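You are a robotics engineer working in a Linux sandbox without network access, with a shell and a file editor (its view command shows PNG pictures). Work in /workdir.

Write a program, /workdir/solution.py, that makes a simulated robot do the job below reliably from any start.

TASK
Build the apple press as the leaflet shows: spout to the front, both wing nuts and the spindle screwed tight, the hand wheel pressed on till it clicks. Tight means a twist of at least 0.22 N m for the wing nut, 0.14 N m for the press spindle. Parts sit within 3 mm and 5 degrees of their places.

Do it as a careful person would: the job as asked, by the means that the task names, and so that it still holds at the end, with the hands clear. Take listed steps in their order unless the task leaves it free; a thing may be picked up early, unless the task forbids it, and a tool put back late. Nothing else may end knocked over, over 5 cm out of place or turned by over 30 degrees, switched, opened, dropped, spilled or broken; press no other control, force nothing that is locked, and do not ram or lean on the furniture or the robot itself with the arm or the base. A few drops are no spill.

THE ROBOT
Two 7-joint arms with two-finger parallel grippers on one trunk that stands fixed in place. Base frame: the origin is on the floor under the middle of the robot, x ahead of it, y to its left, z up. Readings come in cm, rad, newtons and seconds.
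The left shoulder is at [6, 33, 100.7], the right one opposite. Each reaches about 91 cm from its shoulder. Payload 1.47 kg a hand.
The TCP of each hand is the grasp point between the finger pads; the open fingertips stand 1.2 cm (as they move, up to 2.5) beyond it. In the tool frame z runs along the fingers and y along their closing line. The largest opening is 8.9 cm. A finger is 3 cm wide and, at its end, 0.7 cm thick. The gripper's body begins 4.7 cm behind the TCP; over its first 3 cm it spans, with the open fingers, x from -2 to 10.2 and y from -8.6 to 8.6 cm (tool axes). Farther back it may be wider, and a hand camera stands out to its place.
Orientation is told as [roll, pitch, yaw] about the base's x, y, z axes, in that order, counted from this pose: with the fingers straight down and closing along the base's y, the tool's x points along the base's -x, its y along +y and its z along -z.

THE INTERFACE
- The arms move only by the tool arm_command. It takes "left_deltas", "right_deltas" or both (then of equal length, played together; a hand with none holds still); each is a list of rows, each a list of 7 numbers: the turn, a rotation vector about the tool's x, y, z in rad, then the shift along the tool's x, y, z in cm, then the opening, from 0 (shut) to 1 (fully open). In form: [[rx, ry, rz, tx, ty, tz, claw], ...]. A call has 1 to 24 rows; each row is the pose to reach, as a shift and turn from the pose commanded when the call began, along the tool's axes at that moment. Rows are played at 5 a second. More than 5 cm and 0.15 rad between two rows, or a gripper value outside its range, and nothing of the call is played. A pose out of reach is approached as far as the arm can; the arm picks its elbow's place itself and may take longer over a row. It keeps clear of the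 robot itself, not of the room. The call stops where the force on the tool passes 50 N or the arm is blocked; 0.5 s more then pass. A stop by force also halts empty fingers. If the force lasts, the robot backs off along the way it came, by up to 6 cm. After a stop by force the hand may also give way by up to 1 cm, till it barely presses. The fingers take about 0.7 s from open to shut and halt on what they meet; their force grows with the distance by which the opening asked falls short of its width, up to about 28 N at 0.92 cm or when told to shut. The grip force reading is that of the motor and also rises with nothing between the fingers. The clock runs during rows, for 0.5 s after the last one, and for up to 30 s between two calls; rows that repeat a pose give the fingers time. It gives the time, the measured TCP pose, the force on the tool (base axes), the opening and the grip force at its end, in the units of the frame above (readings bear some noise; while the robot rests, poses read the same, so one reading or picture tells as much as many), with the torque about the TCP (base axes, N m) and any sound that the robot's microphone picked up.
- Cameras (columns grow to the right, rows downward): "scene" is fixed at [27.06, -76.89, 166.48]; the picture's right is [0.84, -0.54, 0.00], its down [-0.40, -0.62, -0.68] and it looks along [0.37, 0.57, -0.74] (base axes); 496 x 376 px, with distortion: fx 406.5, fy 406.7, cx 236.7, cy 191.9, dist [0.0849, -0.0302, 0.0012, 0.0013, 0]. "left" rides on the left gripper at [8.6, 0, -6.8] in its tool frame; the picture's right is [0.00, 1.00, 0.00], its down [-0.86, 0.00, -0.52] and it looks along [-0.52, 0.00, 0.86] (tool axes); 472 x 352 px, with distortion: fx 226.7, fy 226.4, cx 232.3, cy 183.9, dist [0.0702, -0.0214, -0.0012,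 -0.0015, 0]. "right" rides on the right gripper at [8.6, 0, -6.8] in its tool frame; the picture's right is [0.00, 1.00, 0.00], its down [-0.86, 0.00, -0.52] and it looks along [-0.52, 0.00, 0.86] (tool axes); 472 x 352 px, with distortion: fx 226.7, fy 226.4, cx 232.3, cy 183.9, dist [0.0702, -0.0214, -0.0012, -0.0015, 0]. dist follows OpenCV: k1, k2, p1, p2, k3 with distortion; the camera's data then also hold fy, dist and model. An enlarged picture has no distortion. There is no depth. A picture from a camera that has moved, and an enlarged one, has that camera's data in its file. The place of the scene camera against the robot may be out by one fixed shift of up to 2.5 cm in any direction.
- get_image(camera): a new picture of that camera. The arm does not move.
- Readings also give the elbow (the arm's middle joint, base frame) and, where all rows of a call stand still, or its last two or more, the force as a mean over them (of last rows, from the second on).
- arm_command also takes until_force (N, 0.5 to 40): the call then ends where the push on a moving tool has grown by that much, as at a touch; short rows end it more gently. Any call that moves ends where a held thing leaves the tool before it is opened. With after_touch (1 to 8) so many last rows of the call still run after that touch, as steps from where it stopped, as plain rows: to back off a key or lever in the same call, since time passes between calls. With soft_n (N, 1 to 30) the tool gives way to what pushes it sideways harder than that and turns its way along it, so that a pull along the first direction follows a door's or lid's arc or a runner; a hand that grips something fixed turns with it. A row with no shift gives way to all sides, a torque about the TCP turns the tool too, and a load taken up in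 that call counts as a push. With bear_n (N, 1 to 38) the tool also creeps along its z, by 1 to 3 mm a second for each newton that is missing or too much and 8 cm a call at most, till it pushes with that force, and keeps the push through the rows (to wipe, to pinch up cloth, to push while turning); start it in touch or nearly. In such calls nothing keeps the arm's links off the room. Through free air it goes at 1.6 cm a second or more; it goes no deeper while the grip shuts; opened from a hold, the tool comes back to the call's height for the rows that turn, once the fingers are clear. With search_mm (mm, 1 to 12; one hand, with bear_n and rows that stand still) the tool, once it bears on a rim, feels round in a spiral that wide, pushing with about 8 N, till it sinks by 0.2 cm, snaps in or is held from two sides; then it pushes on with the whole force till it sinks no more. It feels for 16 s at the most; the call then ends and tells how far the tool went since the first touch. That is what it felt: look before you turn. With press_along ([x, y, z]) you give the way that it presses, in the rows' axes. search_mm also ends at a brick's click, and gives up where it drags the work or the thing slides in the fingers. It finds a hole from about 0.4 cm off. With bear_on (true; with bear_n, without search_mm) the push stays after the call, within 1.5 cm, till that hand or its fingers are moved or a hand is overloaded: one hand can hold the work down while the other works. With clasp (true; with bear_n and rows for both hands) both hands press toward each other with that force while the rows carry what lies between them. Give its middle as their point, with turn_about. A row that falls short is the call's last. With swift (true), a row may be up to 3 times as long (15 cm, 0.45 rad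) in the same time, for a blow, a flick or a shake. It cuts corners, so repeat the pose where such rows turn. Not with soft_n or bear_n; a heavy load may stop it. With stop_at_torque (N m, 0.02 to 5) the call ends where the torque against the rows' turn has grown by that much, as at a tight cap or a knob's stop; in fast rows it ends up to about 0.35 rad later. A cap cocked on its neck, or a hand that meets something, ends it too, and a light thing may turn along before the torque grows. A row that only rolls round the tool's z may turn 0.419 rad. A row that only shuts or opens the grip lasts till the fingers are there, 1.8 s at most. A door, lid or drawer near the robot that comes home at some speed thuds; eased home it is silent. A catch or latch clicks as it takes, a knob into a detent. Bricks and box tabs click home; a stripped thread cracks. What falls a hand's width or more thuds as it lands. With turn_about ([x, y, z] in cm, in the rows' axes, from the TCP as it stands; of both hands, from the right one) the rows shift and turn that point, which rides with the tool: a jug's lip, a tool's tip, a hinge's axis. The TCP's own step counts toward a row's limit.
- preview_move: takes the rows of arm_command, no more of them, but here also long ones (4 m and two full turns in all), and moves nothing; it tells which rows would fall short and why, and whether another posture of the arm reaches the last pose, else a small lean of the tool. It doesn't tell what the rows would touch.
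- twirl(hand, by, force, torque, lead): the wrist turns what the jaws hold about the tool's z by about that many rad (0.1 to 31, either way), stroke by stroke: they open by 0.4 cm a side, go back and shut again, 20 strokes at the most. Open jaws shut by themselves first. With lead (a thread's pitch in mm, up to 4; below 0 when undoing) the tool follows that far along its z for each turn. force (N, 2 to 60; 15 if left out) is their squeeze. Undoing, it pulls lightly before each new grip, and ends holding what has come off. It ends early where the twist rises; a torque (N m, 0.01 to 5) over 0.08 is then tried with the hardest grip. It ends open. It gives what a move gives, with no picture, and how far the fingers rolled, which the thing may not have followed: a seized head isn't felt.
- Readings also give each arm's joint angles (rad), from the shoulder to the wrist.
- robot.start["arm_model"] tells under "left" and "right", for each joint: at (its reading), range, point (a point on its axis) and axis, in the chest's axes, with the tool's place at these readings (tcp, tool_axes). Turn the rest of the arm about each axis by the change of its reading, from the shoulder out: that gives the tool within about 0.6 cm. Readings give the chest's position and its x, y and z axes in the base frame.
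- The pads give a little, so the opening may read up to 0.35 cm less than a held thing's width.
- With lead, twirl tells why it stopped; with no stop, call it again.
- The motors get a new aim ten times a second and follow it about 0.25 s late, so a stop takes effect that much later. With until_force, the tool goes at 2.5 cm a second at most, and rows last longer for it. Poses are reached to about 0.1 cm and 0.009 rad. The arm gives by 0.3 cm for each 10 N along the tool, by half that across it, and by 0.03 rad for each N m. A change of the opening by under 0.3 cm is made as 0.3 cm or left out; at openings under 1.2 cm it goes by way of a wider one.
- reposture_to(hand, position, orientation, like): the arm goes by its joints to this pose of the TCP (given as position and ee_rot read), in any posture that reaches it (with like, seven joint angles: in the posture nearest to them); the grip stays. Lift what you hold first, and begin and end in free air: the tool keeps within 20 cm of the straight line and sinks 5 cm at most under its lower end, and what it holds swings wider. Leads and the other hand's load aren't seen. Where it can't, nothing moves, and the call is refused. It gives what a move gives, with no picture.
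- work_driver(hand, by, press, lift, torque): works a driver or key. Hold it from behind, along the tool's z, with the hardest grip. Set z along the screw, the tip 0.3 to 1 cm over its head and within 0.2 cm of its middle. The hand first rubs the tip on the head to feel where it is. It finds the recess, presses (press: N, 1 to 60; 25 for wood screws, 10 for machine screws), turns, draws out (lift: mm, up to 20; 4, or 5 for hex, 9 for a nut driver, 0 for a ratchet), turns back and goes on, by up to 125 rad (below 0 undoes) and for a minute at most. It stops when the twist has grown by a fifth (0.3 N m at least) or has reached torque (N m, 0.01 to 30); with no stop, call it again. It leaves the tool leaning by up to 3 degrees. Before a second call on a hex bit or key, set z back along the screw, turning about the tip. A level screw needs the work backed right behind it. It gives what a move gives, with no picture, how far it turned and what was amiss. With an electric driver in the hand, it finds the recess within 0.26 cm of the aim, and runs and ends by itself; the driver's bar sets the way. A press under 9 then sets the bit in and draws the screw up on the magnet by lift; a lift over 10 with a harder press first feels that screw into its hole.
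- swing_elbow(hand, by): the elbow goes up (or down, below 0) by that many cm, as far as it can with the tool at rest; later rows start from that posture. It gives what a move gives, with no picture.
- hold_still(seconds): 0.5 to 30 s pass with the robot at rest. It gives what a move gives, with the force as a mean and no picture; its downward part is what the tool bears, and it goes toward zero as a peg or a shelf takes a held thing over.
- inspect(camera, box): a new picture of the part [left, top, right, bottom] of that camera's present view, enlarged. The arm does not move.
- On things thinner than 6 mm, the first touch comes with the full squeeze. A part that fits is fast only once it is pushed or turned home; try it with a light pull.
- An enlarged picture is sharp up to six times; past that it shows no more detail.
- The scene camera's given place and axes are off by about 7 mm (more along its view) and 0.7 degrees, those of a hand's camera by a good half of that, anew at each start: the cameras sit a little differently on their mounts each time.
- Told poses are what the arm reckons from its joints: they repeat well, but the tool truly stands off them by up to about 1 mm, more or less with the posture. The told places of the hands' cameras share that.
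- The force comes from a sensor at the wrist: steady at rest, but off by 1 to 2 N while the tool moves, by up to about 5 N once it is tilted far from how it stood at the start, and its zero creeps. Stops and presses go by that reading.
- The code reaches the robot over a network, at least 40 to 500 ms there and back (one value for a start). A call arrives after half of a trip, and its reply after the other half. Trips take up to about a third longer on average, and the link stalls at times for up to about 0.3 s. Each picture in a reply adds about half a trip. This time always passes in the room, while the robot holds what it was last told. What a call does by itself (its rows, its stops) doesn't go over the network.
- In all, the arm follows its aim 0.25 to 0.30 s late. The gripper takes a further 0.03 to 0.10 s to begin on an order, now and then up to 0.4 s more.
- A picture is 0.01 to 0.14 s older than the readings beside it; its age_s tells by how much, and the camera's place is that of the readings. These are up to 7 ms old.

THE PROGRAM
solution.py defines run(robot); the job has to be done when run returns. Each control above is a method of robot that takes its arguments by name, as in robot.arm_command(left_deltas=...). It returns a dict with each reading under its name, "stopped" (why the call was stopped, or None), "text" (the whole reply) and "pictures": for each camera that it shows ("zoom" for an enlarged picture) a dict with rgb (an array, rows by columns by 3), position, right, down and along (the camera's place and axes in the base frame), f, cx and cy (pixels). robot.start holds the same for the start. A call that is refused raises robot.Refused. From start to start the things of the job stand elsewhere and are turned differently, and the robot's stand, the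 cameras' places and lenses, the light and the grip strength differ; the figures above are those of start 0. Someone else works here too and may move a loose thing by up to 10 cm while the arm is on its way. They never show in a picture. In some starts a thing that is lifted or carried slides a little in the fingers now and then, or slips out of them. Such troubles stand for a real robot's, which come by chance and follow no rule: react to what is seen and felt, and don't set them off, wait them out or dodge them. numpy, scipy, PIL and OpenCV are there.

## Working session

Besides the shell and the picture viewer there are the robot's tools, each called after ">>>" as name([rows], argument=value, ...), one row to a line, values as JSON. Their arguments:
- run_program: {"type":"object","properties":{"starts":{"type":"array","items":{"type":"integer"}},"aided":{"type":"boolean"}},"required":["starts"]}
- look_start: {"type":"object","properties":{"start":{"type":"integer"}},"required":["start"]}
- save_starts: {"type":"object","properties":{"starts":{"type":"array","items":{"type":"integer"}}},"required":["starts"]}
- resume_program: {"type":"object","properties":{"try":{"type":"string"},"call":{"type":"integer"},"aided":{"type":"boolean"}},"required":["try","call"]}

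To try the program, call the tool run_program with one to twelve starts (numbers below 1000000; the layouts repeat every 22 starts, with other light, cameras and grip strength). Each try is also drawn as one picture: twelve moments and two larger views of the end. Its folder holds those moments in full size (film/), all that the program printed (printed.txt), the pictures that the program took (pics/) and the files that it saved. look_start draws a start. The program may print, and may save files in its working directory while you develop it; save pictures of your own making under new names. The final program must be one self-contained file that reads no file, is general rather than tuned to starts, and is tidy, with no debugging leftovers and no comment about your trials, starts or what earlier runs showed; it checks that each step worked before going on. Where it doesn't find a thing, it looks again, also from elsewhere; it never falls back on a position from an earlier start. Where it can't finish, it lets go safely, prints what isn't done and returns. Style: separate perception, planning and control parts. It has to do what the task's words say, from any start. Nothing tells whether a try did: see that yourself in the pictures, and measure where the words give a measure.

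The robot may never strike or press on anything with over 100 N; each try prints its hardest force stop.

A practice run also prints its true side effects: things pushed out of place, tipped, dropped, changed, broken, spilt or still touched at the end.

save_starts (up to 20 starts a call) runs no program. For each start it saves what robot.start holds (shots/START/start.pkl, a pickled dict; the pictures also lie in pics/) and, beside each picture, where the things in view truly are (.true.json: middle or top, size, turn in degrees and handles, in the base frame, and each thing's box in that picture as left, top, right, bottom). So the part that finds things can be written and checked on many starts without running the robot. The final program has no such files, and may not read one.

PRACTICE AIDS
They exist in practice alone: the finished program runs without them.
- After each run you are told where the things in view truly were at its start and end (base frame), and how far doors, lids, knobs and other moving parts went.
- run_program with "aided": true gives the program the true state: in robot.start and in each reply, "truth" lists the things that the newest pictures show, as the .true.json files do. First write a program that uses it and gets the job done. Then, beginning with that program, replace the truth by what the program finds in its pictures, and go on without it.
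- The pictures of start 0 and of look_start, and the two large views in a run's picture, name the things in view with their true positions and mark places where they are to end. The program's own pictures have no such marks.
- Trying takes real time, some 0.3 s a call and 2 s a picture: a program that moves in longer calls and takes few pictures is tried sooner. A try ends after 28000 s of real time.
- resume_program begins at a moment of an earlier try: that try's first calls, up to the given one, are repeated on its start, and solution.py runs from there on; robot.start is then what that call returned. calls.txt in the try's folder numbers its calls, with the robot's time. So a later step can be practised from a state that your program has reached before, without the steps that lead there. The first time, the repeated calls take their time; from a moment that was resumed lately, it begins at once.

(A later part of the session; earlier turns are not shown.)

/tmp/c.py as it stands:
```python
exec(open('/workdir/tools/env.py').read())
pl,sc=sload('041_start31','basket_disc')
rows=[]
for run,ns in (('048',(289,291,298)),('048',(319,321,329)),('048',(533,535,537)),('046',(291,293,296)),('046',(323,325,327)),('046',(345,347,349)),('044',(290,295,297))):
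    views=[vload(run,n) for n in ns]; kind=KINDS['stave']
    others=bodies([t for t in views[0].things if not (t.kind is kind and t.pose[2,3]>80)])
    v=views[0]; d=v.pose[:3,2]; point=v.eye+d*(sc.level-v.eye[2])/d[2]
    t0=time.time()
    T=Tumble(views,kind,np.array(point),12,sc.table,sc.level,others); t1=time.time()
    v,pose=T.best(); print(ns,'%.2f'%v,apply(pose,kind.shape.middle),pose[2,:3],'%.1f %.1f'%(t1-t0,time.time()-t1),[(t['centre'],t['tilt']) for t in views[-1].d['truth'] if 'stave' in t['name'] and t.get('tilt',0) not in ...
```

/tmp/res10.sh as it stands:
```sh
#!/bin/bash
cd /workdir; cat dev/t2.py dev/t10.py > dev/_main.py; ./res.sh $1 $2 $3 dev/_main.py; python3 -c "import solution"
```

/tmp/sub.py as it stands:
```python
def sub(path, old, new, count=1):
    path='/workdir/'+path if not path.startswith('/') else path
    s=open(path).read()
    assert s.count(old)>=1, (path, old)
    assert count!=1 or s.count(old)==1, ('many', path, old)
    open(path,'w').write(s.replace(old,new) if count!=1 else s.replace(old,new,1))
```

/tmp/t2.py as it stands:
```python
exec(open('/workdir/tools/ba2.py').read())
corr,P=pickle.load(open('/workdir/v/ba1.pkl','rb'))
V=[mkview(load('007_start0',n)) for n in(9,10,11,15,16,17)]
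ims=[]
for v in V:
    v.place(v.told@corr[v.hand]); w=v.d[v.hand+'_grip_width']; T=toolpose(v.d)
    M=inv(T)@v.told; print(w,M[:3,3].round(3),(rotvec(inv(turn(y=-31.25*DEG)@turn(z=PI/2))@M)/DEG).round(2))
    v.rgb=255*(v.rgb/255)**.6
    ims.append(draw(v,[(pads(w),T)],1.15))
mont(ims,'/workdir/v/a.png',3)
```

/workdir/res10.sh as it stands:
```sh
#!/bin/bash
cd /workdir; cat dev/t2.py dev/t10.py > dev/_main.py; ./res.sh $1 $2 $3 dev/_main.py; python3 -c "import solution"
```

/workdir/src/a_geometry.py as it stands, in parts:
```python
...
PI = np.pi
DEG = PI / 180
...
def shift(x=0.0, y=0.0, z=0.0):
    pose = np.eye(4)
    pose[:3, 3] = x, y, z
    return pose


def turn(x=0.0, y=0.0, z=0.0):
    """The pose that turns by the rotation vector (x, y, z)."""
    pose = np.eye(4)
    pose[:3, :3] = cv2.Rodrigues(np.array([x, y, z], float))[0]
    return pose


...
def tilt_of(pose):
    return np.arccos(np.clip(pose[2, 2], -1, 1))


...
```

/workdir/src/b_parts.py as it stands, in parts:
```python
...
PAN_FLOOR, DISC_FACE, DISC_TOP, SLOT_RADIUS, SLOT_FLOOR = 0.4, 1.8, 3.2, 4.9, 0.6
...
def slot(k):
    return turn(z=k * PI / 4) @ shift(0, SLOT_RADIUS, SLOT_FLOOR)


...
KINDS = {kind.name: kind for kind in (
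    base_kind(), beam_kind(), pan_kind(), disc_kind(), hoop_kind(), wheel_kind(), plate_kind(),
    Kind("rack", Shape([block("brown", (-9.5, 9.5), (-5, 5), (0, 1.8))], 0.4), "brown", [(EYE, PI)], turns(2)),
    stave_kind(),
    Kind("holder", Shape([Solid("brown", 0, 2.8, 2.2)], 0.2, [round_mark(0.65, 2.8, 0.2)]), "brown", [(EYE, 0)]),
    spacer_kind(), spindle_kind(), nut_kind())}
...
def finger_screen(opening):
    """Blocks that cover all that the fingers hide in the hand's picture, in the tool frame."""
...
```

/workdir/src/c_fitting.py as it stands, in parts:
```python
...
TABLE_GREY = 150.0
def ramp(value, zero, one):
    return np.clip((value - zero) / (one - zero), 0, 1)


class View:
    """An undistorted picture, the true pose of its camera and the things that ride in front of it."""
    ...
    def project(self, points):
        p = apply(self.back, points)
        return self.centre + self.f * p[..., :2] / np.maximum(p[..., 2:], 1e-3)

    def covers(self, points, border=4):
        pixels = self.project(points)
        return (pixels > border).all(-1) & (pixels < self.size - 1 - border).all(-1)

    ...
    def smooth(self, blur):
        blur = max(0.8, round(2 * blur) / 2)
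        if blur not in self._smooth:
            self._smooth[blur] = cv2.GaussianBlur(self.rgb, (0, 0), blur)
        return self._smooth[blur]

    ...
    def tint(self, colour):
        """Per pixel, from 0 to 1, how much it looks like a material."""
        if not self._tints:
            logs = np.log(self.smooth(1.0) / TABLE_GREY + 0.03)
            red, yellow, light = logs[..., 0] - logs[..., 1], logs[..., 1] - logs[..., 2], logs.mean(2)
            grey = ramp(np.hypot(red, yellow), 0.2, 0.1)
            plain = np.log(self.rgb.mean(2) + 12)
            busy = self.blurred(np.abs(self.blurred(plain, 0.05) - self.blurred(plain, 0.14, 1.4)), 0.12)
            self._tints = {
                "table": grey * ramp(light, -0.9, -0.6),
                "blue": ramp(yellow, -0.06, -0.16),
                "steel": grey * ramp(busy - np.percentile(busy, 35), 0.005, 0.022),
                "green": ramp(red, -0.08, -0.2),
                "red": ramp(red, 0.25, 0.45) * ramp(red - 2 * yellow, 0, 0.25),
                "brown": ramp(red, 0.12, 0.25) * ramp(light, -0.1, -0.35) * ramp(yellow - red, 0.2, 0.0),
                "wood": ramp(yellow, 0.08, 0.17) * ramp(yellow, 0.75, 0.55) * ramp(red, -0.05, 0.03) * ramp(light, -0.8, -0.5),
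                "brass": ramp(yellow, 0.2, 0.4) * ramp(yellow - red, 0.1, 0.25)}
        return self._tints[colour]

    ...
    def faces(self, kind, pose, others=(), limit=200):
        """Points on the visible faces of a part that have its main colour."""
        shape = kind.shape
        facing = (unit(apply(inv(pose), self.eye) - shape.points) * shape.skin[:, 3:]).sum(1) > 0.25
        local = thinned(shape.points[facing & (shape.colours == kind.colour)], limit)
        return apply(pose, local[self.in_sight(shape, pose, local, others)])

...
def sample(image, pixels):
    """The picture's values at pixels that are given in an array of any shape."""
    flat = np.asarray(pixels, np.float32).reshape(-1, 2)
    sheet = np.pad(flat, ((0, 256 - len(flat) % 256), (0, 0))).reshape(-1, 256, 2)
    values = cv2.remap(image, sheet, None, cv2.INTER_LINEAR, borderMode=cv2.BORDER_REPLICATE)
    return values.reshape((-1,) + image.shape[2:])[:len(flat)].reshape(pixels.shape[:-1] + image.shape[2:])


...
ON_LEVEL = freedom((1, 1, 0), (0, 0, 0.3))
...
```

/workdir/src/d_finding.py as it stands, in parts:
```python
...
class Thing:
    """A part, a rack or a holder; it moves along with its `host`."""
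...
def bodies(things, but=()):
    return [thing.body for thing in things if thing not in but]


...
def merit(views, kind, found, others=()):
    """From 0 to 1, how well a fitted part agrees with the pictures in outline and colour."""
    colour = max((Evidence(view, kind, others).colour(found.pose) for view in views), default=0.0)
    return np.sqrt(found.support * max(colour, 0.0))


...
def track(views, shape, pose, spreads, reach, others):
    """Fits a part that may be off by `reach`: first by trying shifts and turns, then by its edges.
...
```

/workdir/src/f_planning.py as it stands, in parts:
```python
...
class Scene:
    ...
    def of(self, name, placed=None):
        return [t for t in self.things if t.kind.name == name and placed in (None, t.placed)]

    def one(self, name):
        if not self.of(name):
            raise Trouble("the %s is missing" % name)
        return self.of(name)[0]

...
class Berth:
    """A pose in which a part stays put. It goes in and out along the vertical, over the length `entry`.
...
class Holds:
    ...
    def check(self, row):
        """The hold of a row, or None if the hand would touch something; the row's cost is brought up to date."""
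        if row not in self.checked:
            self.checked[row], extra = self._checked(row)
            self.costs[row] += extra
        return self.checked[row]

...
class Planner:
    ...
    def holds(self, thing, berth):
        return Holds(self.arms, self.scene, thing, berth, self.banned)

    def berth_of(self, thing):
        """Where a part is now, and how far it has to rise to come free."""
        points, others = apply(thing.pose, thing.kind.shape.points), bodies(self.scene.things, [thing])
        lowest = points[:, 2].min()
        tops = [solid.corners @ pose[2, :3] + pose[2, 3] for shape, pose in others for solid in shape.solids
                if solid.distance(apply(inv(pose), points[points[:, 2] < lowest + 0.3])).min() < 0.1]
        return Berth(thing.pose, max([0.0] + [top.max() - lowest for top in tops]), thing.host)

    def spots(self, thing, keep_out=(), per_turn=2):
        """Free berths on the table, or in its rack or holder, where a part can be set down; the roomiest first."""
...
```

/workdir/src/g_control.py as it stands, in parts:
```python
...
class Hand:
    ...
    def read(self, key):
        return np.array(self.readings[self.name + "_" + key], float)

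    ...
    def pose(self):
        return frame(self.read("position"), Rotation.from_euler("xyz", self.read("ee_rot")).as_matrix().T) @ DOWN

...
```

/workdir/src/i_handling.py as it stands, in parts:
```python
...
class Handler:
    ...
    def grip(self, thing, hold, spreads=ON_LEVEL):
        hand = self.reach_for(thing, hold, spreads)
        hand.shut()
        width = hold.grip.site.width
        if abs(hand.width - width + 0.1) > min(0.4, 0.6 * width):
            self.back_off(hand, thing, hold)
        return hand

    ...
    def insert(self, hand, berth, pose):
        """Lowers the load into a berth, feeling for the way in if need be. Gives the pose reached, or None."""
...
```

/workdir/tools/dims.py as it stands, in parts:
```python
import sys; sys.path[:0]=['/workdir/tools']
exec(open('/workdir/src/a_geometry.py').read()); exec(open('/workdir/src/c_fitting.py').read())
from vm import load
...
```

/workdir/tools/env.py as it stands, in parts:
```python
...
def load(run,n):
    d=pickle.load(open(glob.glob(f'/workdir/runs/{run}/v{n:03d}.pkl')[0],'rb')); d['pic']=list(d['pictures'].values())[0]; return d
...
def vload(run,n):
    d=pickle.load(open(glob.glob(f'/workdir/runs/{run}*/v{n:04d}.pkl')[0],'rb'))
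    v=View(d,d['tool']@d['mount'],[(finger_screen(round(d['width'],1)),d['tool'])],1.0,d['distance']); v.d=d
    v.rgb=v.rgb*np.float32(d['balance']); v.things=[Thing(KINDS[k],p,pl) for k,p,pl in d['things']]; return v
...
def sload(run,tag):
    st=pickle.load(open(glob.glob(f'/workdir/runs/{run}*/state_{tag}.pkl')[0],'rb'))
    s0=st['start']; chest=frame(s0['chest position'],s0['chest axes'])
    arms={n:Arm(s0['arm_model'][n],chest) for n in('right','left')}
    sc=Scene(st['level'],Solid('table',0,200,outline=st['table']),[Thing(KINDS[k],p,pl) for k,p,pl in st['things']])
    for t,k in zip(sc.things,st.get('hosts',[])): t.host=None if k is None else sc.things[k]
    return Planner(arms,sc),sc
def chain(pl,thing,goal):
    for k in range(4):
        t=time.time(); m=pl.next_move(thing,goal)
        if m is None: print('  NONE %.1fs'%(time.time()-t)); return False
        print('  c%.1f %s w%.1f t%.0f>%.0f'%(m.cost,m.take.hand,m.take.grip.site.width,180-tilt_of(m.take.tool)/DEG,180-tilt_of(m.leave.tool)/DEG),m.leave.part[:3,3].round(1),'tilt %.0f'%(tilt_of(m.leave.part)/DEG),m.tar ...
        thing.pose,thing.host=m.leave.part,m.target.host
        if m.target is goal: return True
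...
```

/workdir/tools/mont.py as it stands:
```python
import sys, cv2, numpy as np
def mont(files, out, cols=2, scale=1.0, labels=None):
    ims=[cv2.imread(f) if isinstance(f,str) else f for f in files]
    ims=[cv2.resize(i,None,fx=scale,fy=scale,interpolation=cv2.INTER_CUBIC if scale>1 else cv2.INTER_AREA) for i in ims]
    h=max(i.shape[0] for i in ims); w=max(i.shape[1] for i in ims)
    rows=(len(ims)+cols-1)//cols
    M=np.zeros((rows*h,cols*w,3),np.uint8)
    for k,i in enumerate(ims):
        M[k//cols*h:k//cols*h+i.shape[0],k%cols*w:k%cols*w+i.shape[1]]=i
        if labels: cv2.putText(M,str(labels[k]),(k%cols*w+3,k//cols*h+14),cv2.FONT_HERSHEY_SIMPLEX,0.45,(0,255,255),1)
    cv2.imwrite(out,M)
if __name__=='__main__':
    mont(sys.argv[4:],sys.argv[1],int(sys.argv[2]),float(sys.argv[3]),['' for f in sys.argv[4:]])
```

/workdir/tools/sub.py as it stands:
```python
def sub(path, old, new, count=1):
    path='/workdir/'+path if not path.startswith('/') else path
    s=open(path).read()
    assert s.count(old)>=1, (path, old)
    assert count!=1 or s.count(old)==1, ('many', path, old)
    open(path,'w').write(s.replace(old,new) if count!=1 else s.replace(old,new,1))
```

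```bash
cd /workdir && W=240 ./lg 049_start31 | sed -n '/===== stave 8/,$p' | cut -c1-240 | head -42; cd runs/049_start31; ls o*fit_stave.jpg | tail -3;  python3 - <<'EOF'
import cv2,glob,numpy as np
fs=sorted(glob.glob('o*fit_stave.jpg'))[-6:]+sorted(glob.glob('o*askew*.jpg'))[-3:]
ims=[cv2.resize(cv2.imread(f),(400,300)) for f in fs]
cv2.imwrite('/workdir/tmp/x.png',np.vstack([np.hstack(ims[k:k+3]) for k in range(0,len(ims),3)]))
EOF
```

```text
[481] ===== stave 8 cpu 81
[481] routable stave c13.4 left w3.2 t15>60 [67.92 16.5 74.67] y102.3 t74.6 -> [59.24 -11.12 76.31] y-77.8 t0.0 disc
[489] refit stave sup 0.59 n120 [-0.272 0.021 0.] [-0. -0. -0.22] err [-0.18 -0.04 0.17] yaw 1.1 (true tilt 105)
[494] grasp stave sup 0.46 n105 tool-frame [-0.011 0.035 -0.002] [-0.02 -0.03 -0.4] w 3.25 err [-0.29 -0.06 0.17] yaw 1.4 (true tilt 105)
[495] {} -> stopped in row 5 (left hand): the held thing left the tool; the commanded pose is now the measured one
[495] NOT ARRIVED left [60.9 15.75 84.26] y-168.0 t165.5 [-1.88 0.583 5.66] [0.06 -0.05 0.07] q0 [0.387 0.487 -0.061 1.955 -0.215 0.497 -2.417] q [0.38 0.375 -0.049 2.002 -0.213 0.56 -2.426] ik (array([[0.372, 0.221, -0.033, 2.039, -0.202, 
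[495] TROUBLE Lost('the stave slipped') ['pass_through:1943', 'follow:1933', 'rows:1927', 'call:1921']
[504] tumble stave 0.35 [56.78 10.71 76.52] y-11.1 t90.0 [57.498 14.394 76.523] [-0. -1. 0.] [([63.0, 15.4, 75.7], -98.0, 112), ([68.9, -9.3, 80.0], -78.0, 180)]
[508] study stave False [50.42 8.2 75.69] y-135.0 t90.0
[508] look_near stave lacks 1
[542] study stave False [55.51 26.61 74.69] y80.8 t0.0
[544] study stave True [53.83 17.54 74.69] y79.8 t0.0
[544] ===== stave 8 cpu 105
[544] routable stave c1.1 right w0.8 t0>0 [53.83 17.54 74.69] y-100.2 t0.0 -> [59.24 -11.12 76.31] y-77.8 t0.0 disc
[551] refit stave sup 0.57 n105 [0.072 0.141 0.] [0. 0. 0.68] err [-9.1 2.28 2.74] yaw -1.5 (true tilt 112)
[551] sight NOT SEEN stave
[551] TROUBLE Lost('the stave is not where it was') ['take:2911', 'take:2377', 'grip:2369', 'reach_for:2351']
[553] refit rack sup 0.89 n146 [0.013 -0.182 0.] [0. 0. -0.09] 
[562] tumble stave 0.23 [56.64 9.97 76.35] y3.0 t90.0 [56.445 13.71 76.356] [0. -1. 0.] [([63.0, 15.4, 75.7], -98.0, 112), ([68.9, -9.3, 80.0], -78.0, 180)]
[564] study stave True [53.8 17.52 74.69] y80.0 t0.0
[564] look_near stave lacks 0
[564] ===== stave 8 cpu 116
[564] routable stave c1.1 left w0.8 t0>0 [53.8 17.52 74.69] y-100.0 t0.0 -> [59.24 -11.12 76.31] y-77.8 t0.0 disc
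[567] refit stave sup 0.56 n105 [-0.07 -0.298 0.] [0. 0. -0.45] err [-9.27 1.82 2.74] yaw -2.5 (true tilt 112)
[567] sight NOT SEEN stave
[567] TROUBLE Lost('the stave is not where it was') ['take:2911', 'take:2377', 'grip:2369', 'reach_for:2351']
[569] refit rack sup 0.89 n146 [-0.048 0.156 0.] [0. 0. 0.09] 
[575] tumble stave 0.32 [56.68 18.97 76.27] y-10.2 t90.0 [56.017 15.283 76.274] [-0. 1. 0.] [([63.0, 15.4, 75.7], -98.0, 112), ([68.9, -9.3, 80.0], -78.0, 180)]
[579] study stave False [63.57 15.35 74.09] y81.1 t0.0
[579] look_near stave lacks 1
[610] study stave True [61.8 25.48 74.69] y80.1 t0.0
[610] ===== stave 8 cpu 136
[610] routable stave c1.1 left w0.8 t0>0 [61.8 25.48 74.69] y80.1 t0.0 -> [59.24 -11.12 76.31] y-77.8 t0.0 disc
[612] refit stave sup 0.57 n105 [0.057 0.326 0.] [-0. 0. -0.68] err [-1.14 10.41 2.74] yaw -2.6 (true tilt 112)
[612] sight NOT SEEN stave
[612] TROUBLE Lost('the stave is not where it was') ['take:2911', 'take:2377', 'grip:2369', 'reach_for:2351']
[614] refit rack sup 0.88 n144 [0.028 0.044 0.] [0. 0. 0.07] 
[620] tumble stave 0.39 [58.76 20.28 76.72] y171.0 t90.2 [59.346 23.987 76.705] [0.008 1. -0.003] [([63.0, 15.4, 75.7], -98.0, 112), ([68.9, -9.3, 80.0], -78.0, 180)]
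[624] study stave False [60.99 21.02 74.69] y79.7 t0.0
[624] look_near stave lacks 1
[657] study stave False [55.53 26.65 74.69] y79.7 t0.0
[659] study stave True [53.8 17.53 74.69] y79.8 t0.0
o0887_fit_stave.jpg
o0900_fit_stave.jpg
o0913_fit_stave.jpg
```

View /workdir/tmp/x.png

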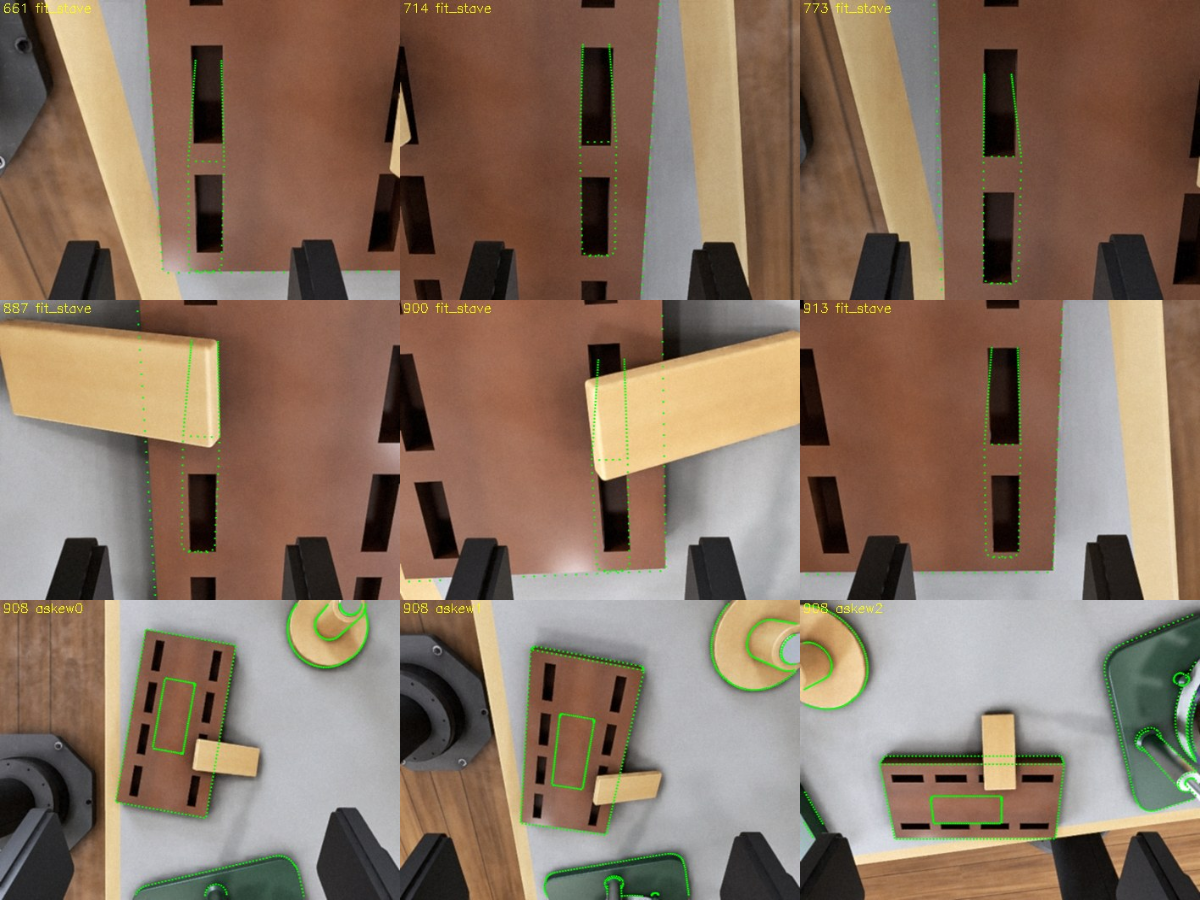

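```bash
cd /workdir && cat > /tmp/w.py <<'EOF'
exec(open('/workdir/tools/env.py').read())
import random
random.seed(1)
out={}
for d in sorted(glob.glob('/workdir/runs/0[34]*')):
    fs=sorted(glob.glob(d+'/v*.pkl'))
    if len(fs)<60: continue
    acc=collections.defaultdict(list)
    for f in random.sample(fs,45):
        dd=pickle.load(open(f,'rb'))
        if 'things' not in dd or 'distance' not in dd: continue
        v=View(dd,dd['tool']@dd['mount'],[(finger_screen(round(dd['width'],1)),dd['tool'])],1.0,dd['distance']); v.rgb=v.rgb*np.float32(dd['balance'])
        things=[Thing(KINDS[k],p,pl) for k,p,pl in dd['things']]
        logs=np.log(v.smooth(1.0)/TABLE_GREY+0.03); red,yellow,light=logs[...,0]-logs[...,1],logs[...,1]-logs[...,2],logs.mean(2)
        for t in things:
            if t.kind.name in('stave','rack','disc','plate') and v.covers(t.middle):
                P=v.faces(t.kind,t.pose,bodies(things,[t]))
                if len(P)<15: continue
                px=v.project(P); w=sample(v.tint('wood'),px); b=sample(v.tint('brown'),px); yr=sample(yellow-red,px); r=sample(red,px)
                new=w*(1-ramp(r,0.15,0.28)*ramp(yr,0.1,0.0))
                acc[t.kind.name].append((w.mean(),(w*(1-b)).mean(),new.mean()))
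    if acc: print(os.path.basename(d),' '.join('%s %s'%(k[:2],np.round(np.percentile(a,90 if k=='rack' else 10,axis=0),2)) for k,a in sorted(acc.items())))
EOF
python3 /tmp/w.py
```

```text
031_start4 di [0.35 0.21 0.32] pl [0.46 0.28 0.41] ra [0.35 0.06 0.07] st [0.41 0.28 0.39]
031_start5 di [0.19 0.1  0.15] pl [0.09 0.06 0.07] ra [0.16 0.08 0.09] st [0.02 0.   0.  ]
031_start6 di [0.48 0.36 0.45] pl [0.22 0.12 0.19] ra [0.37 0.06 0.08] st [0.14 0.1  0.13]
031_start7 di [0.4  0.22 0.35] pl [0.23 0.13 0.2 ] ra [0.29 0.05 0.06] st [0.07 0.02 0.04]
032_start7 di [0.17 0.01 0.03] pl [0.35 0.21 0.31] ra [0.51 0.02 0.02] st [0.21 0.   0.  ]
033_start7 di [0.24 0.13 0.2 ] pl [0.14 0.06 0.11] ra [0.58 0.15 0.04] st [0.04 0.02 0.03]
034_start10 di [0.41 0.29 0.39] pl [0.08 0.04 0.06] ra [0.27 0.07 0.08] st [0.1  0.02 0.03]
034_start11 di [0.3  0.21 0.27] pl [0.01 0.   0.  ] ra [0.11 0.06 0.05] st [0. 0. 0.]
034_start8 di [0.52 0.34 0.49] pl [0.32 0.17 0.24] ra [0.65 0.08 0.09] st [0.24 0.14 0.18]
034_start9 di [0.55 0.41 0.54] pl [0. 0. 0.] ra [0.56 0.06 0.04] st [0.4  0.28 0.4 ]
037_start22 di [0.5  0.46 0.5 ] pl [0.18 0.13 0.17] ra [0.68 0.05 0.04] st [0.11 0.05 0.08]
037_start23 di [0.16 0.11 0.14] pl [0.16 0.12 0.15] ra [0.06 0.01 0.01] st [0.11 0.07 0.1 ]
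037_start24 di [0.35 0.14 0.25] pl [0.01 0.   0.01] ra [0.06 0.01 0.01] st [0.02 0.01 0.01]
037_start28 di [0.38 0.31 0.38] pl [0.02 0.   0.  ] ra [0.2  0.07 0.09] st [0.05 0.02 0.04]
040_start25 di [0.33 0.19 0.28] pl [0.14 0.09 0.13] ra [0.02 0.02 0.01] st [0.04 0.02 0.02]
040_start26 di [0.42 0.27 0.39] pl [0.03 0.02 0.03] ra [0.3  0.05 0.08] st [0.07 0.03 0.05]
040_start27 di [0.32 0.19 0.27] pl [0.01 0.   0.  ] ra [0.21 0.04 0.04] st [0.03 0.01 0.02]
040_start29 di [0.54 0.4  0.51] pl [0.15 0.04 0.07] ra [0.21 0.05 0.05] st [0.07 0.05 0.07]
040_start30 di [0.44 0.29 0.42] pl [0. 0. 0.] ra [0.1  0.02 0.03] st [0.03 0.01 0.01]
040_start32 di [0.58 0.41 0.56] pl [0.44 0.3  0.42] ra [0.55 0.08 0.09] st [0.03 0.02 0.02]
041_start31 di [0.29 0.18 0.25] pl [0.07 0.04 0.07] ra [0.12 0.   0.  ] st [0.1  0.04 0.06]
041_start33 di [0.61 0.39 0.51] pl [0.08 0.03 0.05] ra [0.36 0.06 0.06] st [0.16 0.08 0.13]
041_start45 di [0.74 0.58 0.72] ra [0.36 0.06 0.07] st [0.51 0.35 0.5 ]
041_start47 di [0.53 0.32 0.48] pl [0.03 0.01 0.03] ra [0.58 0.1  0.07] st [0.05 0.03 0.04]
044_start31 di [0.87 0.84 0.87] ra [0.67 0.37 0.38] st [0.06 0.   0.  ]
045_start31 di [0.84 0.75 0.84] pl [0.98 0.89 0.97] ra [0.59 0.14 0.14] st [0.56 0.49 0.55]
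048_start31 di [0.67 0.5  0.64] pl [0.84 0.75 0.83] ra [0.68 0.13 0.08] st [0.52 0.44 0.51]
049_start31 di [0.75 0.58 0.69] pl [0.98 0.96 0.98] ra [0.87 0.17 0.08] st [0.5  0.42 0.5 ]
```

```bash
cd /workdir && cat > /tmp/m.py <<'EOF'
exec(open('/workdir/tools/env.py').read())
import re
res=collections.defaultdict(list)
for d in sorted(glob.glob('/workdir/runs/04[01]_*'))+sorted(glob.glob('/workdir/runs/037_*')):
    run=os.path.basename(d)
    L=open(d+'/log.txt').read().split('\n')
    for i,l in enumerate(L):
        m=re.match(r'\[(\d+)\] refit (stave|plate|disc) sup ([\d.]+)',l)
        if not m or 'NOT SEEN' in L[i+1] or (m[2]=='disc' and 'grasp' in L[i-1]): continue
        try: v=vload(run,int(m[1]))
        except Exception: continue
        c=[t for t in v.things if t.kind.name==m[2]]
        t=min(c,key=lambda t:np.linalg.norm(v.project(t.middle)-v.size/2)); others=bodies(v.things,[t])
        f=track([v],t.kind.shape,t.pose,ON_LEVEL,0.6,others)
        if abs(f.support-float(m[3]))>0.1: continue
        res[m[2]].append((round(merit([v],t.kind,f,others),2),round(f.support,2),run,int(m[1])))
for k,a in res.items(): print(k,len(a),np.percentile([x[0] for x in a],[1,5,25,50]).round(2),sorted(a)[:5])
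EOF
python3 /tmp/m.py; python3 - <<'EOF'
import sys
sys.path.insert(0,'/workdir/tools')
from sub import sub
sub('src/c_fitting.py','''                "wood": ramp(yellow, 0.08, 0.17) * ramp(yellow, 0.75, 0.55) * ramp(red, -0.05, 0.03) * ramp(light, -0.8, -0.5),
''','''                "wood": (ramp(yellow, 0.08, 0.17) * ramp(yellow, 0.75, 0.55) * ramp(red, -0.05, 0.03) * ramp(light, -0.8, -0.5)
                         * (1 - ramp(red, 0.15, 0.28) * ramp(yellow - red, 0.1, 0.0))),
''')
EOF
python3 /tmp/m.py
```

```text
disc 36 [0.69 0.83 0.9  0.91] [(np.float64(0.62), np.float64(0.53), '040_start26', 446), (np.float64(0.82), np.float64(0.77), '040_start26', 255), (np.float64(0.83), np.float64(0.8), '041_start33', 218), (np.float64(0.88), np.float64(0.91), '041_start31', 241), (np.float64(0.89), np.float64(0.91), '040_start27', 194)]
stave 222 [0.82 0.88 0.93 0.97] [(np.float64(0.81), np.float64(0.7), '041_start31', 431), (np.float64(0.82), np.float64(0.72), '040_start25', 322), (np.float64(0.82), np.float64(0.82), '041_start47', 321), (np.float64(0.83), np.float64(0.75), '040_start29', 305), (np.float64(0.84), np.float64(0.74), '040_start32', 347)]
plate 26 [0.44 0.5  0.6  0.84] [(np.float64(0.42), np.float64(0.79), '037_start23', 430), (np.float64(0.5), np.float64(0.55), '040_start30', 393), (np.float64(0.51), np.float64(0.8), '040_start27', 458), (np.float64(0.52), np.float64(0.81), '037_start24', 438), (np.float64(0.53), np.float64(0.72), '041_start31', 496)]
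disc 36 [0.69 0.83 0.9  0.91] [(np.float64(0.62), np.float64(0.53), '040_start26', 446), (np.float64(0.82), np.float64(0.77), '040_start26', 255), (np.float64(0.83), np.float64(0.8), '041_start33', 218), (np.float64(0.88), np.float64(0.91), '041_start31', 241), (np.float64(0.89), np.float64(0.91), '040_start27', 194)]
stave 222 [0.81 0.88 0.93 0.97] [(np.float64(0.79), np.float64(0.78), '041_start33', 396), (np.float64(0.81), np.float64(0.7), '041_start31', 431), (np.float64(0.81), np.float64(0.72), '040_start25', 322), (np.float64(0.82), np.float64(0.82), '041_start47', 321), (np.float64(0.83), np.float64(0.75), '040_start29', 305)]
plate 26 [0.42 0.46 0.6  0.82] [(np.float64(0.4), np.float64(0.79), '037_start23', 430), (np.float64(0.46), np.float64(0.81), '037_start24', 438), (np.float64(0.47), np.float64(0.55), '040_start30', 393), (np.float64(0.49), np.float64(0.8), '040_start27', 458), (np.float64(0.51), np.float64(0.72), '041_start31', 496)]
```

```bash
cd /workdir && ls runs/049_start31/v0[5][0-9]*.pkl runs/049_start31/v049*.pkl | sed 's/runs\/049_start31\///g' | tr '\n' ' '; sed -i "s/for run,ns in (('048',(289,291,298)),/for run,ns in (('049',(500,502,504)),('049',(558,560,562)),('049',(571,573,575)),('048',(289,291,298)),/" /tmp/c.py; python3 /tmp/c.py
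```

```text
v0494.pkl v0500.pkl v0502.pkl v0504.pkl v0506.pkl v0508.pkl v0540.pkl v0542.pkl v0544.pkl v0551.pkl v0553.pkl v0555.pkl v0560.pkl v0562.pkl v0564.pkl v0567.pkl v0569.pkl v0571.pkl v0573.pkl v0575.pkl v0577.pkl v0579.pkl (500, 502, 504) 0.96 [63.022 15.444 75.713] [-0.003  0.927  0.374] 0.4 5.5 [([63.0, 15.4, 75.7], 112)]Traceback (most recent call last):
  File "/tmp/c.py", line 5, in <module>
    views=[vload(run,n) for n in ns]; kind=KINDS['stave']
           ~~~~~^^^^^^^
  File "<string>", line 26, in vload
IndexError: list index out of range
```

```bash
cd /workdir && sed -i "s/(558,560,562)/(555,560,562)/" /tmp/c.py; python3 /tmp/c.py; ./res10.sh 041_start31 basket_disc stave_8
```

```text
(500, 502, 504) 0.96 [63.022 15.444 75.713] [-0.003  0.927  0.374] 0.3 5.2 [([63.0, 15.4, 75.7], 112)]
(555, 560, 562) 0.88 [63.067 15.354 75.842] [-0.005  0.926  0.377] 0.3 5.6 [([63.0, 15.4, 75.7], 112)]
(571, 573, 575) 0.98 [63.025 15.445 75.704] [ 0.003  0.928 -0.371] 0.3 5.6 [([63.0, 15.4, 75.7], 112)]
(289, 291, 298) 0.76 [54.384  6.83  75.682] [-0.306  0.922  0.236] 0.4 6.6 [([54.4, 6.9, 75.4], 103)]
(319, 321, 329) 0.92 [59.915 21.01  77.569] [-1.    -0.003  0.   ] 0.4 6.0 [([59.9, 21.1, 77.4], 90), ([54.4, 6.9, 75.4], 103)]
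(533, 535, 537) 0.88 [57.055 19.19  76.225] [ 0.002  1.    -0.001] 0.2 5.6 [([57.0, 19.2, 76.2], 90)]
(291, 293, 296) 0.90 [73.07  21.171 74.446] [-0.002  1.     0.002] 0.4 5.3 [([73.1, 21.3, 74.4], 90)]
(323, 325, 327) 0.96 [57.881 14.695 76.428] [-0. -1. -0.] 0.4 5.4 [([57.8, 14.8, 76.2], 90), ([73.1, 21.3, 74.4], 90)]
(345, 347, 349) 0.97 [64.111 19.797 75.908] [-0.    -0.933  0.359] 0.3 5.1 [([64.1, 19.9, 75.7], 111), ([57.8, 14.8, 76.2], 90), ([73.1, 21.3, 74.4], 90)]
(290, 295, 297) 0.91 [57.262 15.383 76.269] [-0.008 -1.     0.   ] 0.3 4.8 [([53.2, 17.7, 78.3], 12), ([57.3, 15.4, 76.2], 90)]
2926 solution.pyresume 041_start31 call 271
```

>>> resume_program(try="041_start31", call=271, aided=true)

```text
start 31: the program ran to its end; ended at 2431 s after 542 calls; force stops 0; side effects: none; picture: runs/050_start31/film.png
truly, at the start (base frame, cm): apple press base middle [74.2, -10.1, 82.9], turned -90.0 degrees; juice pan middle [76.7, 13.5, 75.2], turned -91.0 degrees; basket disc middle [82.8, -35.1, 75.6], turned -85.0 degrees; basket stave middle [55.4, 26.6, 78.3], turned -100.0 degrees; basket stave middle [54.6, 22.1, 78.3], turned -100.0 degrees; basket stave middle [53.8, 17.5, 78.3], turned -100.0 degrees; basket stave middle [53.0, 13.0, 78.3], turned -100.0 degrees; basket stave middle [61.7, 25.5, 78.3], turned -100.0 degrees; basket stave middle [60.9, 20.9, 78.3], turned -100.0 degrees; basket stave middle [60.1, 16.4, 78.3], turned -100.0 degrees; basket stave middle [59.3, 11.9, 78.3], turned -100.0 degrees; basket hoop middle [79.9, -54.4, 74.8], turned -55.0 degrees; pressing plate middle [74.5, 30.1, 77.1], turned -86.0 degrees; cross beam middle [52.6, -7.4, 75.6], turned -89.0 degrees; brass spacer middle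 [64.6, -28.3, 76.0], turned -168.0 degrees; brass spacer middle [59.8, -21.0, 76.0], turned 141.0 degrees
truly, at the end (base frame, cm): apple press base middle [64.0, -10.1, 82.9], turned -78.0 degrees; juice pan middle [62.5, -10.5, 76.5], turned -77.0 degrees; basket disc middle [64.1, -10.2, 77.3], turned -78.0 degrees; basket stave middle [61.4, -14.3, 80.0], turned -33.0 degrees; basket stave middle [60.0, -7.5, 80.0], turned -123.0 degrees; basket stave middle [53.2, 18.0, 78.4], turned -101.0 degrees; basket stave middle [65.1, -15.0, 80.0], turned -168.0 degrees; basket stave middle [66.7, -6.1, 80.0], turned 147.0 degrees; basket stave middle [63.0, -5.4, 80.0], turned -168.0 degrees; basket stave middle [57.0, 16.2, 77.3], turned -101.0 degrees; basket stave middle [55.5, 12.6, 76.2], turned -100.0 degrees; basket hoop middle [79.9, -54.4, 74.8], turned -55.0 degrees; pressing plate middle [74.5, 30.1, 77.1], turned -86.0 degrees; cross beam middle [64.0, 40.0, 75.6], turned 0.0 degrees; brass spacer middle [64.6, -28.3, 76.0], turned -168.0 degrees; brass spacer middle [54.0, -60.0, 76.0], turned 95.0 degrees
stave 1: the stave slipped
stave 1: the stave slipped
stave 3: the stave is not where it was
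stave 3: a stave is missing
stave 6: the stave is not where it was
stave 6: a stave is missing
stave 6: no way to move the stave
stave 6: no way to move the stave
stave 6: no way to move the stave
stave 6: no way to move the stave
stave 6: no way to move the stave
stave 6: no way to move the stave
stave 6: no way to move the stave
stave 6: no way to move the stave
undone ['stave 6'] cpu 587
```

```bash
cd /workdir && W=330 ./lg 050_start31 | grep "DROP\|tumble\|TROUBLE\|NOT SEEN" | cut -c1-330 | head -24; cd runs/050_start31; python3 - <<'EOF'
import cv2,glob,numpy as np
fs=sorted(glob.glob('o*askew*.jpg'))[:9]
ims=[cv2.resize(cv2.imread(f),(400,300)) for f in fs]
cv2.imwrite('/workdir/tmp/x.png',np.vstack([np.hstack(ims[k:k+3]) for k in range(0,len(ims),3)]))
EOF
```

```text
[281] DROP [59.15 12.64 77.62] y-97.6 t4.6
[284] TROUBLE Lost('the stave slipped') ['shut:2006', 'open_to:2002', 'rows:1928', 'call:1922']
[298] tumble stave 0.78 [55.76 11.9 77.39] y169.4 t112.4 [55.131 8.49 75.961] [-0.001 -0.925 -0.381] [([55.1, 8.6, 75.7], -10.0, 112)]
[311] DROP [58.56 15.92 78.46] y-97.6 t5.4
[314] TROUBLE Lost('the stave slipped') ['shut:2006', 'open_to:2002', 'rows:1928', 'call:1922']
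[329] tumble stave 0.87 [60.55 15.29 76.33] y-102.5 t74.0 [57.031 16.072 77.365] [-0. 0.961 0.276] [([53.2, 17.7, 78.4], -100.0, 13), ([57.0, 16.1, 77.3], -101.0, 71), ([55.1, 8.6, 75.7], -10.0, 112)]
[371] sight NOT SEEN stave
[371] TROUBLE Lost('the stave is not where it was') ['take:2912', 'take:2378', 'grip:2370', 'reach_for:2352']
[383] tumble stave 0.22 [48.52 19.2 79.09] y70.8 t89.7 [52.062 17.965 79.115] [0.017 1. 0.006] [([53.2, 17.7, 78.4], -100.0, 13), ([57.0, 16.1, 77.3], -101.0, 71), ([55.1, 8.6, 75.7], -10.0, 112)]
[441] tumble stave 0.55 [52.64 16.12 79.44] y-31.2 t90.0 [53.468 19.781 79.44] [-1. -0.002 -0.001] [([53.2, 17.7, 78.4], -100.0, 13), ([57.0, 16.1, 77.3], -101.0, 71), ([55.1, 8.6, 75.7], -10.0, 112)]
[502] tumble stave 0.57 [52.48 15.8 78.5] y-10.0 t90.0 [53.133 19.494 78.505] [-0.969 -0.248 0.] [([53.2, 17.7, 78.4], -100.0, 13), ([57.0, 16.1, 77.3], -101.0, 71), ([55.1, 8.6, 75.7], -10.0, 112)]
[632] sight NOT SEEN stave
[634] sight NOT SEEN stave
[636] sight NOT SEEN stave
[636] TROUBLE Lost('the stave is not where it was') ['fit_part:2641', 'bring:2452', 'carry:2446', 'put:2441']
[651] tumble stave 0.92 [59.21 11.88 76.29] y-100.0 t90.1 [55.516 12.537 76.289] [-0.002 1. -0.001] [([53.2, 18.0, 78.4], -101.0, 13), ([57.0, 16.2, 77.3], -101.0, 70), ([55.5, 12.6, 76.2], -100.0, 90)]
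[714] tumble stave 0.43 [53.93 20.56 78.79] y-131.4 t90.5 [52.799 16.983 78.755] [1. -0.004 -0.008] [([53.2, 18.0, 78.4], -101.0, 13), ([57.0, 16.2, 77.3], -101.0, 70), ([55.5, 12.6, 76.2], -100.0, 90)]
[766] tumble stave 0.44 [51.84 12.18 79.51] y71.8 t91.0 [52.716 15.825 79.443] [1. -0.001 -0.017] [([53.2, 18.0, 78.4], -101.0, 13), ([57.0, 16.2, 77.3], -101.0, 70), ([55.5, 12.6, 76.2], -100.0, 90)]
[812] TROUBLE Trouble('no way to move the stave') ['bring:2452', 'carry:2445', 'g:2849', 'routable:1593']
[812] TROUBLE Trouble('no way to move the stave') ['bring:2452', 'carry:2445', 'g:2849', 'routable:1593']
[812] TROUBLE Trouble('no way to move the stave') ['bring:2452', 'carry:2445', 'g:2849', 'routable:1593']
[812] TROUBLE Trouble('no way to move the stave') ['bring:2452', 'carry:2445', 'g:2849', 'routable:1593']
[812] TROUBLE Trouble('no way to move the stave') ['bring:2452', 'carry:2445', 'g:2849', 'routable:1593']
[812] TROUBLE Trouble('no way to move the stave') ['bring:2452', 'carry:2445', 'g:2849', 'routable:1593']
```

View /workdir/tmp/x.png

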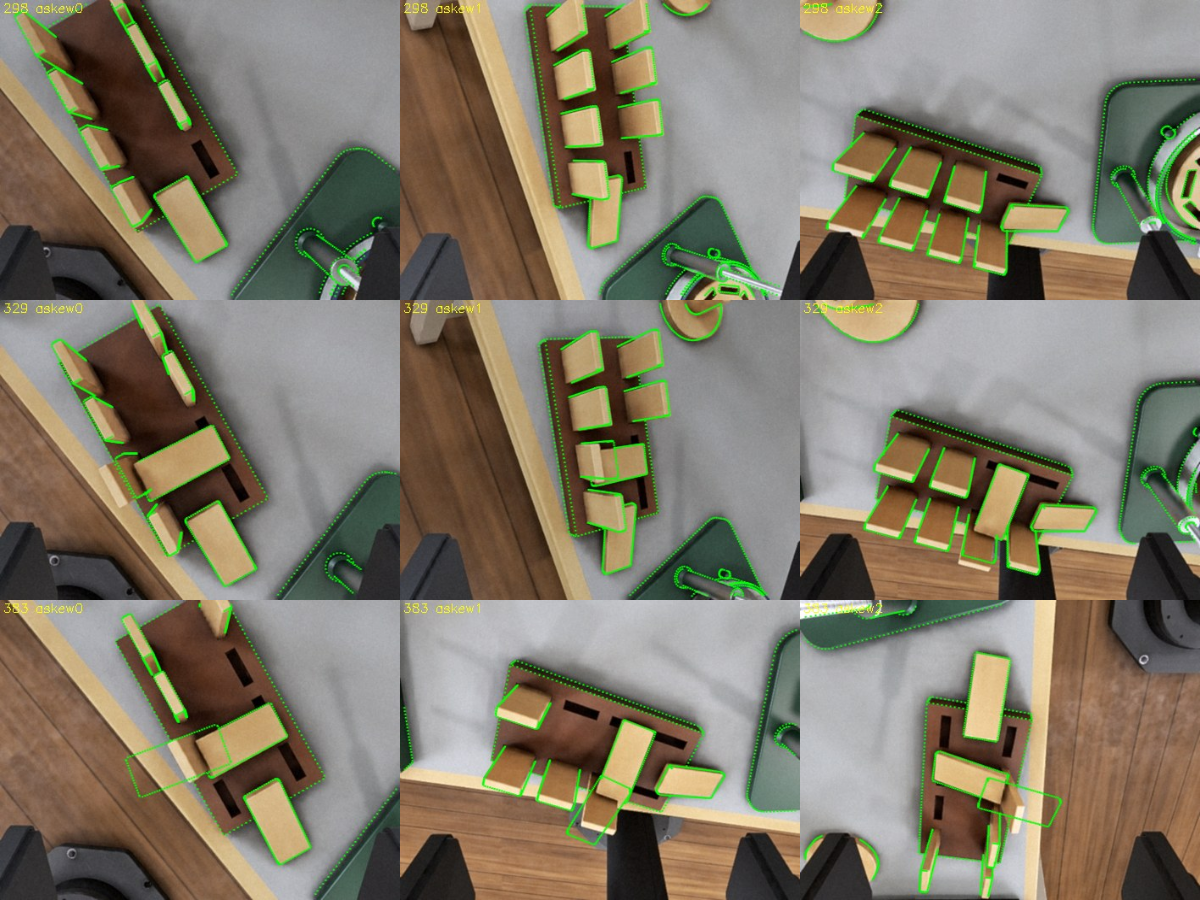

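```bash
cd /workdir && W=200 ./lg 050_start31 | sed -n '/===== stave 6/,$p' | cut -c1-200 | head -24; cat > /tmp/d.py <<'EOF'
exec(open('/workdir/tools/env.py').read())
pl,sc=sload('050_start31','stave_5')
disc=sc.one('disc'); goal=Berth(disc.pose@slot(7),DISC_FACE-SLOT_FLOOR,disc)
print([t.middle for t in sc.of('stave',False)])
t=min(sc.of('stave',False),key=lambda t:t.pose[1,3])
t.pose=shift(59.21,11.88,76.29)@turn(z=-100*DEG)@turn(x=PI/2); print(t.middle)
b=pl.berth_of(t); src=pl.holds(t,b); tg=pl.holds(t,goal)
def show(h,tag):
    ok=[(h.costs[r],r) for r in range(len(h.costs)) if h.check(r)]
    print(tag,len(h.costs),len(ok), sorted({(h.checked[r].hand[0],round(h.checked[r].grip.site.width,1),round(180-tilt_of(h.checked[r].grip.tool)/DEG)) for c,r in ok if h.checked[r].grip.site.width>1}))
show(src,'src')
sp=[b for p,b in pl.spots(t) if b.host]; print(len(sp))
for b in sp[:2]: show(pl.holds(t,b),'slot')
chain(pl,t,goal)
EOF
python3 /tmp/d.py
```

```text
[606] ===== stave 6 cpu 305
[606] routable stave c6.4 right w3.2 t8>60 [54.5 5.08 74.53] y169.4 t67.6 -> [53.08 12.87 74.69] y79.9 t0.0 rack
[615] refit stave sup 0.91 n120 [0.08 0.21 0.] [0. -0. 0.11] err [0.1 0.1 0.26] yaw -0.4 (true tilt 112)
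[620] grasp stave sup 0.97 n96 tool-frame [-0.286 -0.071 0.192] [0.05 -1.35 0.68] w 3.19 err [0.03 -0.07 0.1] yaw -0.1 (true tilt 111)
[625] grasp stave sup 0.84 n118 tool-frame [0.841 0.02 2.466] [0.05 17.97 -0.28] w 3.19 err [1.24 -0.17 -0.58] yaw 0.3 (true tilt 176)
[626] refit rack sup 0.88 n168 [0.043 0.099 -0.005] [0. 0. -0.06] 
[628] {'until_force': 5.0} -> stopped in row 19 (right hand): TOUCH
[629] {'until_force': 5.0} -> stopped in row 5 (right hand): TOUCH
[629] lower stave proud 0.19 [0.009 0.052 0.193] [-0.07 0.09 -0.14] [-0.1 -0.5 0.9] [0.04 0.03 0.06] err [1.03 -0.17 -0.87] yaw -0.3 (true tilt 165)
[630] {} -> heard: thud
[632] refit stave sup 0.26 n93 [-0.097 -0.171 0.] [0. 0. 0.] err [-2.48 0.2 2.24] yaw -0.2 (true tilt 90)
[632] sight NOT SEEN stave
[634] refit stave sup 0.24 n95 [-0.655 0.425 0.] [-0. -0. -0.05] err [-3.04 0.8 2.24] yaw -0.2 (true tilt 90)
[634] sight NOT SEEN stave
[636] refit stave sup 0.26 n93 [-0.094 -0.056 0.] [0. -0. -0.] err [-2.48 0.32 2.24] yaw -0.2 (true tilt 90)
[636] sight NOT SEEN stave
[636] TROUBLE Lost('the stave is not where it was') ['fit_part:2641', 'bring:2452', 'carry:2446', 'put:2441']
[640] refit rack sup 0.90 n143 [-0.056 -0.031 0.] [0. 0. 0.04] 
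[651] tumble stave 0.92 [59.21 11.88 76.29] y-100.0 t90.1 [55.516 12.537 76.289] [-0.002 1. -0.001] [([53.2, 18.0, 78.4], -101.0, 13), ([57.0, 16.2, 77.3], -101.0, 70), ([55.5, 12.6, 76.2], -100.0, 90
[651] look_near stave lacks 1
[688] study stave False [49.16 8.38 74.49] y0.1 t90.0
[695] study stave False [50.04 -29.5 75.69] y-137.2 t90.0
[706] study stave False [50.82 18. 74.49] y179.7 t90.0
[714] tumble stave 0.43 [53.93 20.56 78.79] y-131.4 t90.5 [52.799 16.983 78.755] [1. -0.004 -0.008] [([53.2, 18.0, 78.4], -101.0, 13), ([57.0, 16.2, 77.3], -101.0, 70), ([55.5, 12.6, 76.2], -100.0, 90
[array([55.131,  8.49 , 75.961]), array([57.031, 16.072, 77.365])]
[55.517 12.531 76.29 ]
src 844 0 []
6
slot 1306 1110 [('l', 3.2, 0), ('l', 3.2, 8), ('l', 3.2, 15), ('l', 3.2, 22), ('l', 3.2, 30), ('l', 3.2, 37), ('l', 3.2, 38), ('l', 3.2, 45), ('r', 3.2, 0), ('r', 3.2, 8), ('r', 3.2, 15), ('r', 3.2, 22), ('r', 3.2, 30), ('r', 3.2, 37), ('r', 3.2, 38), ('r', 3.2, 45), ('r', 3.2, 52), ('r', 3.2, 60)]
slot 1406 1400 [('l', 3.2, 0), ('l', 3.2, 8), ('l', 3.2, 15), ('l', 3.2, 22), ('l', 3.2, 30), ('l', 3.2, 37), ('l', 3.2, 38), ('l', 3.2, 45), ('r', 3.2, 0), ('r', 3.2, 8), ('r', 3.2, 15), ('r', 3.2, 22), ('r', 3.2, 30), ('r', 3.2, 37), ('r', 3.2, 38), ('r', 3.2, 45), ('r', 3.2, 52), ('r', 3.2, 60)]
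  NONE 0.5s
```

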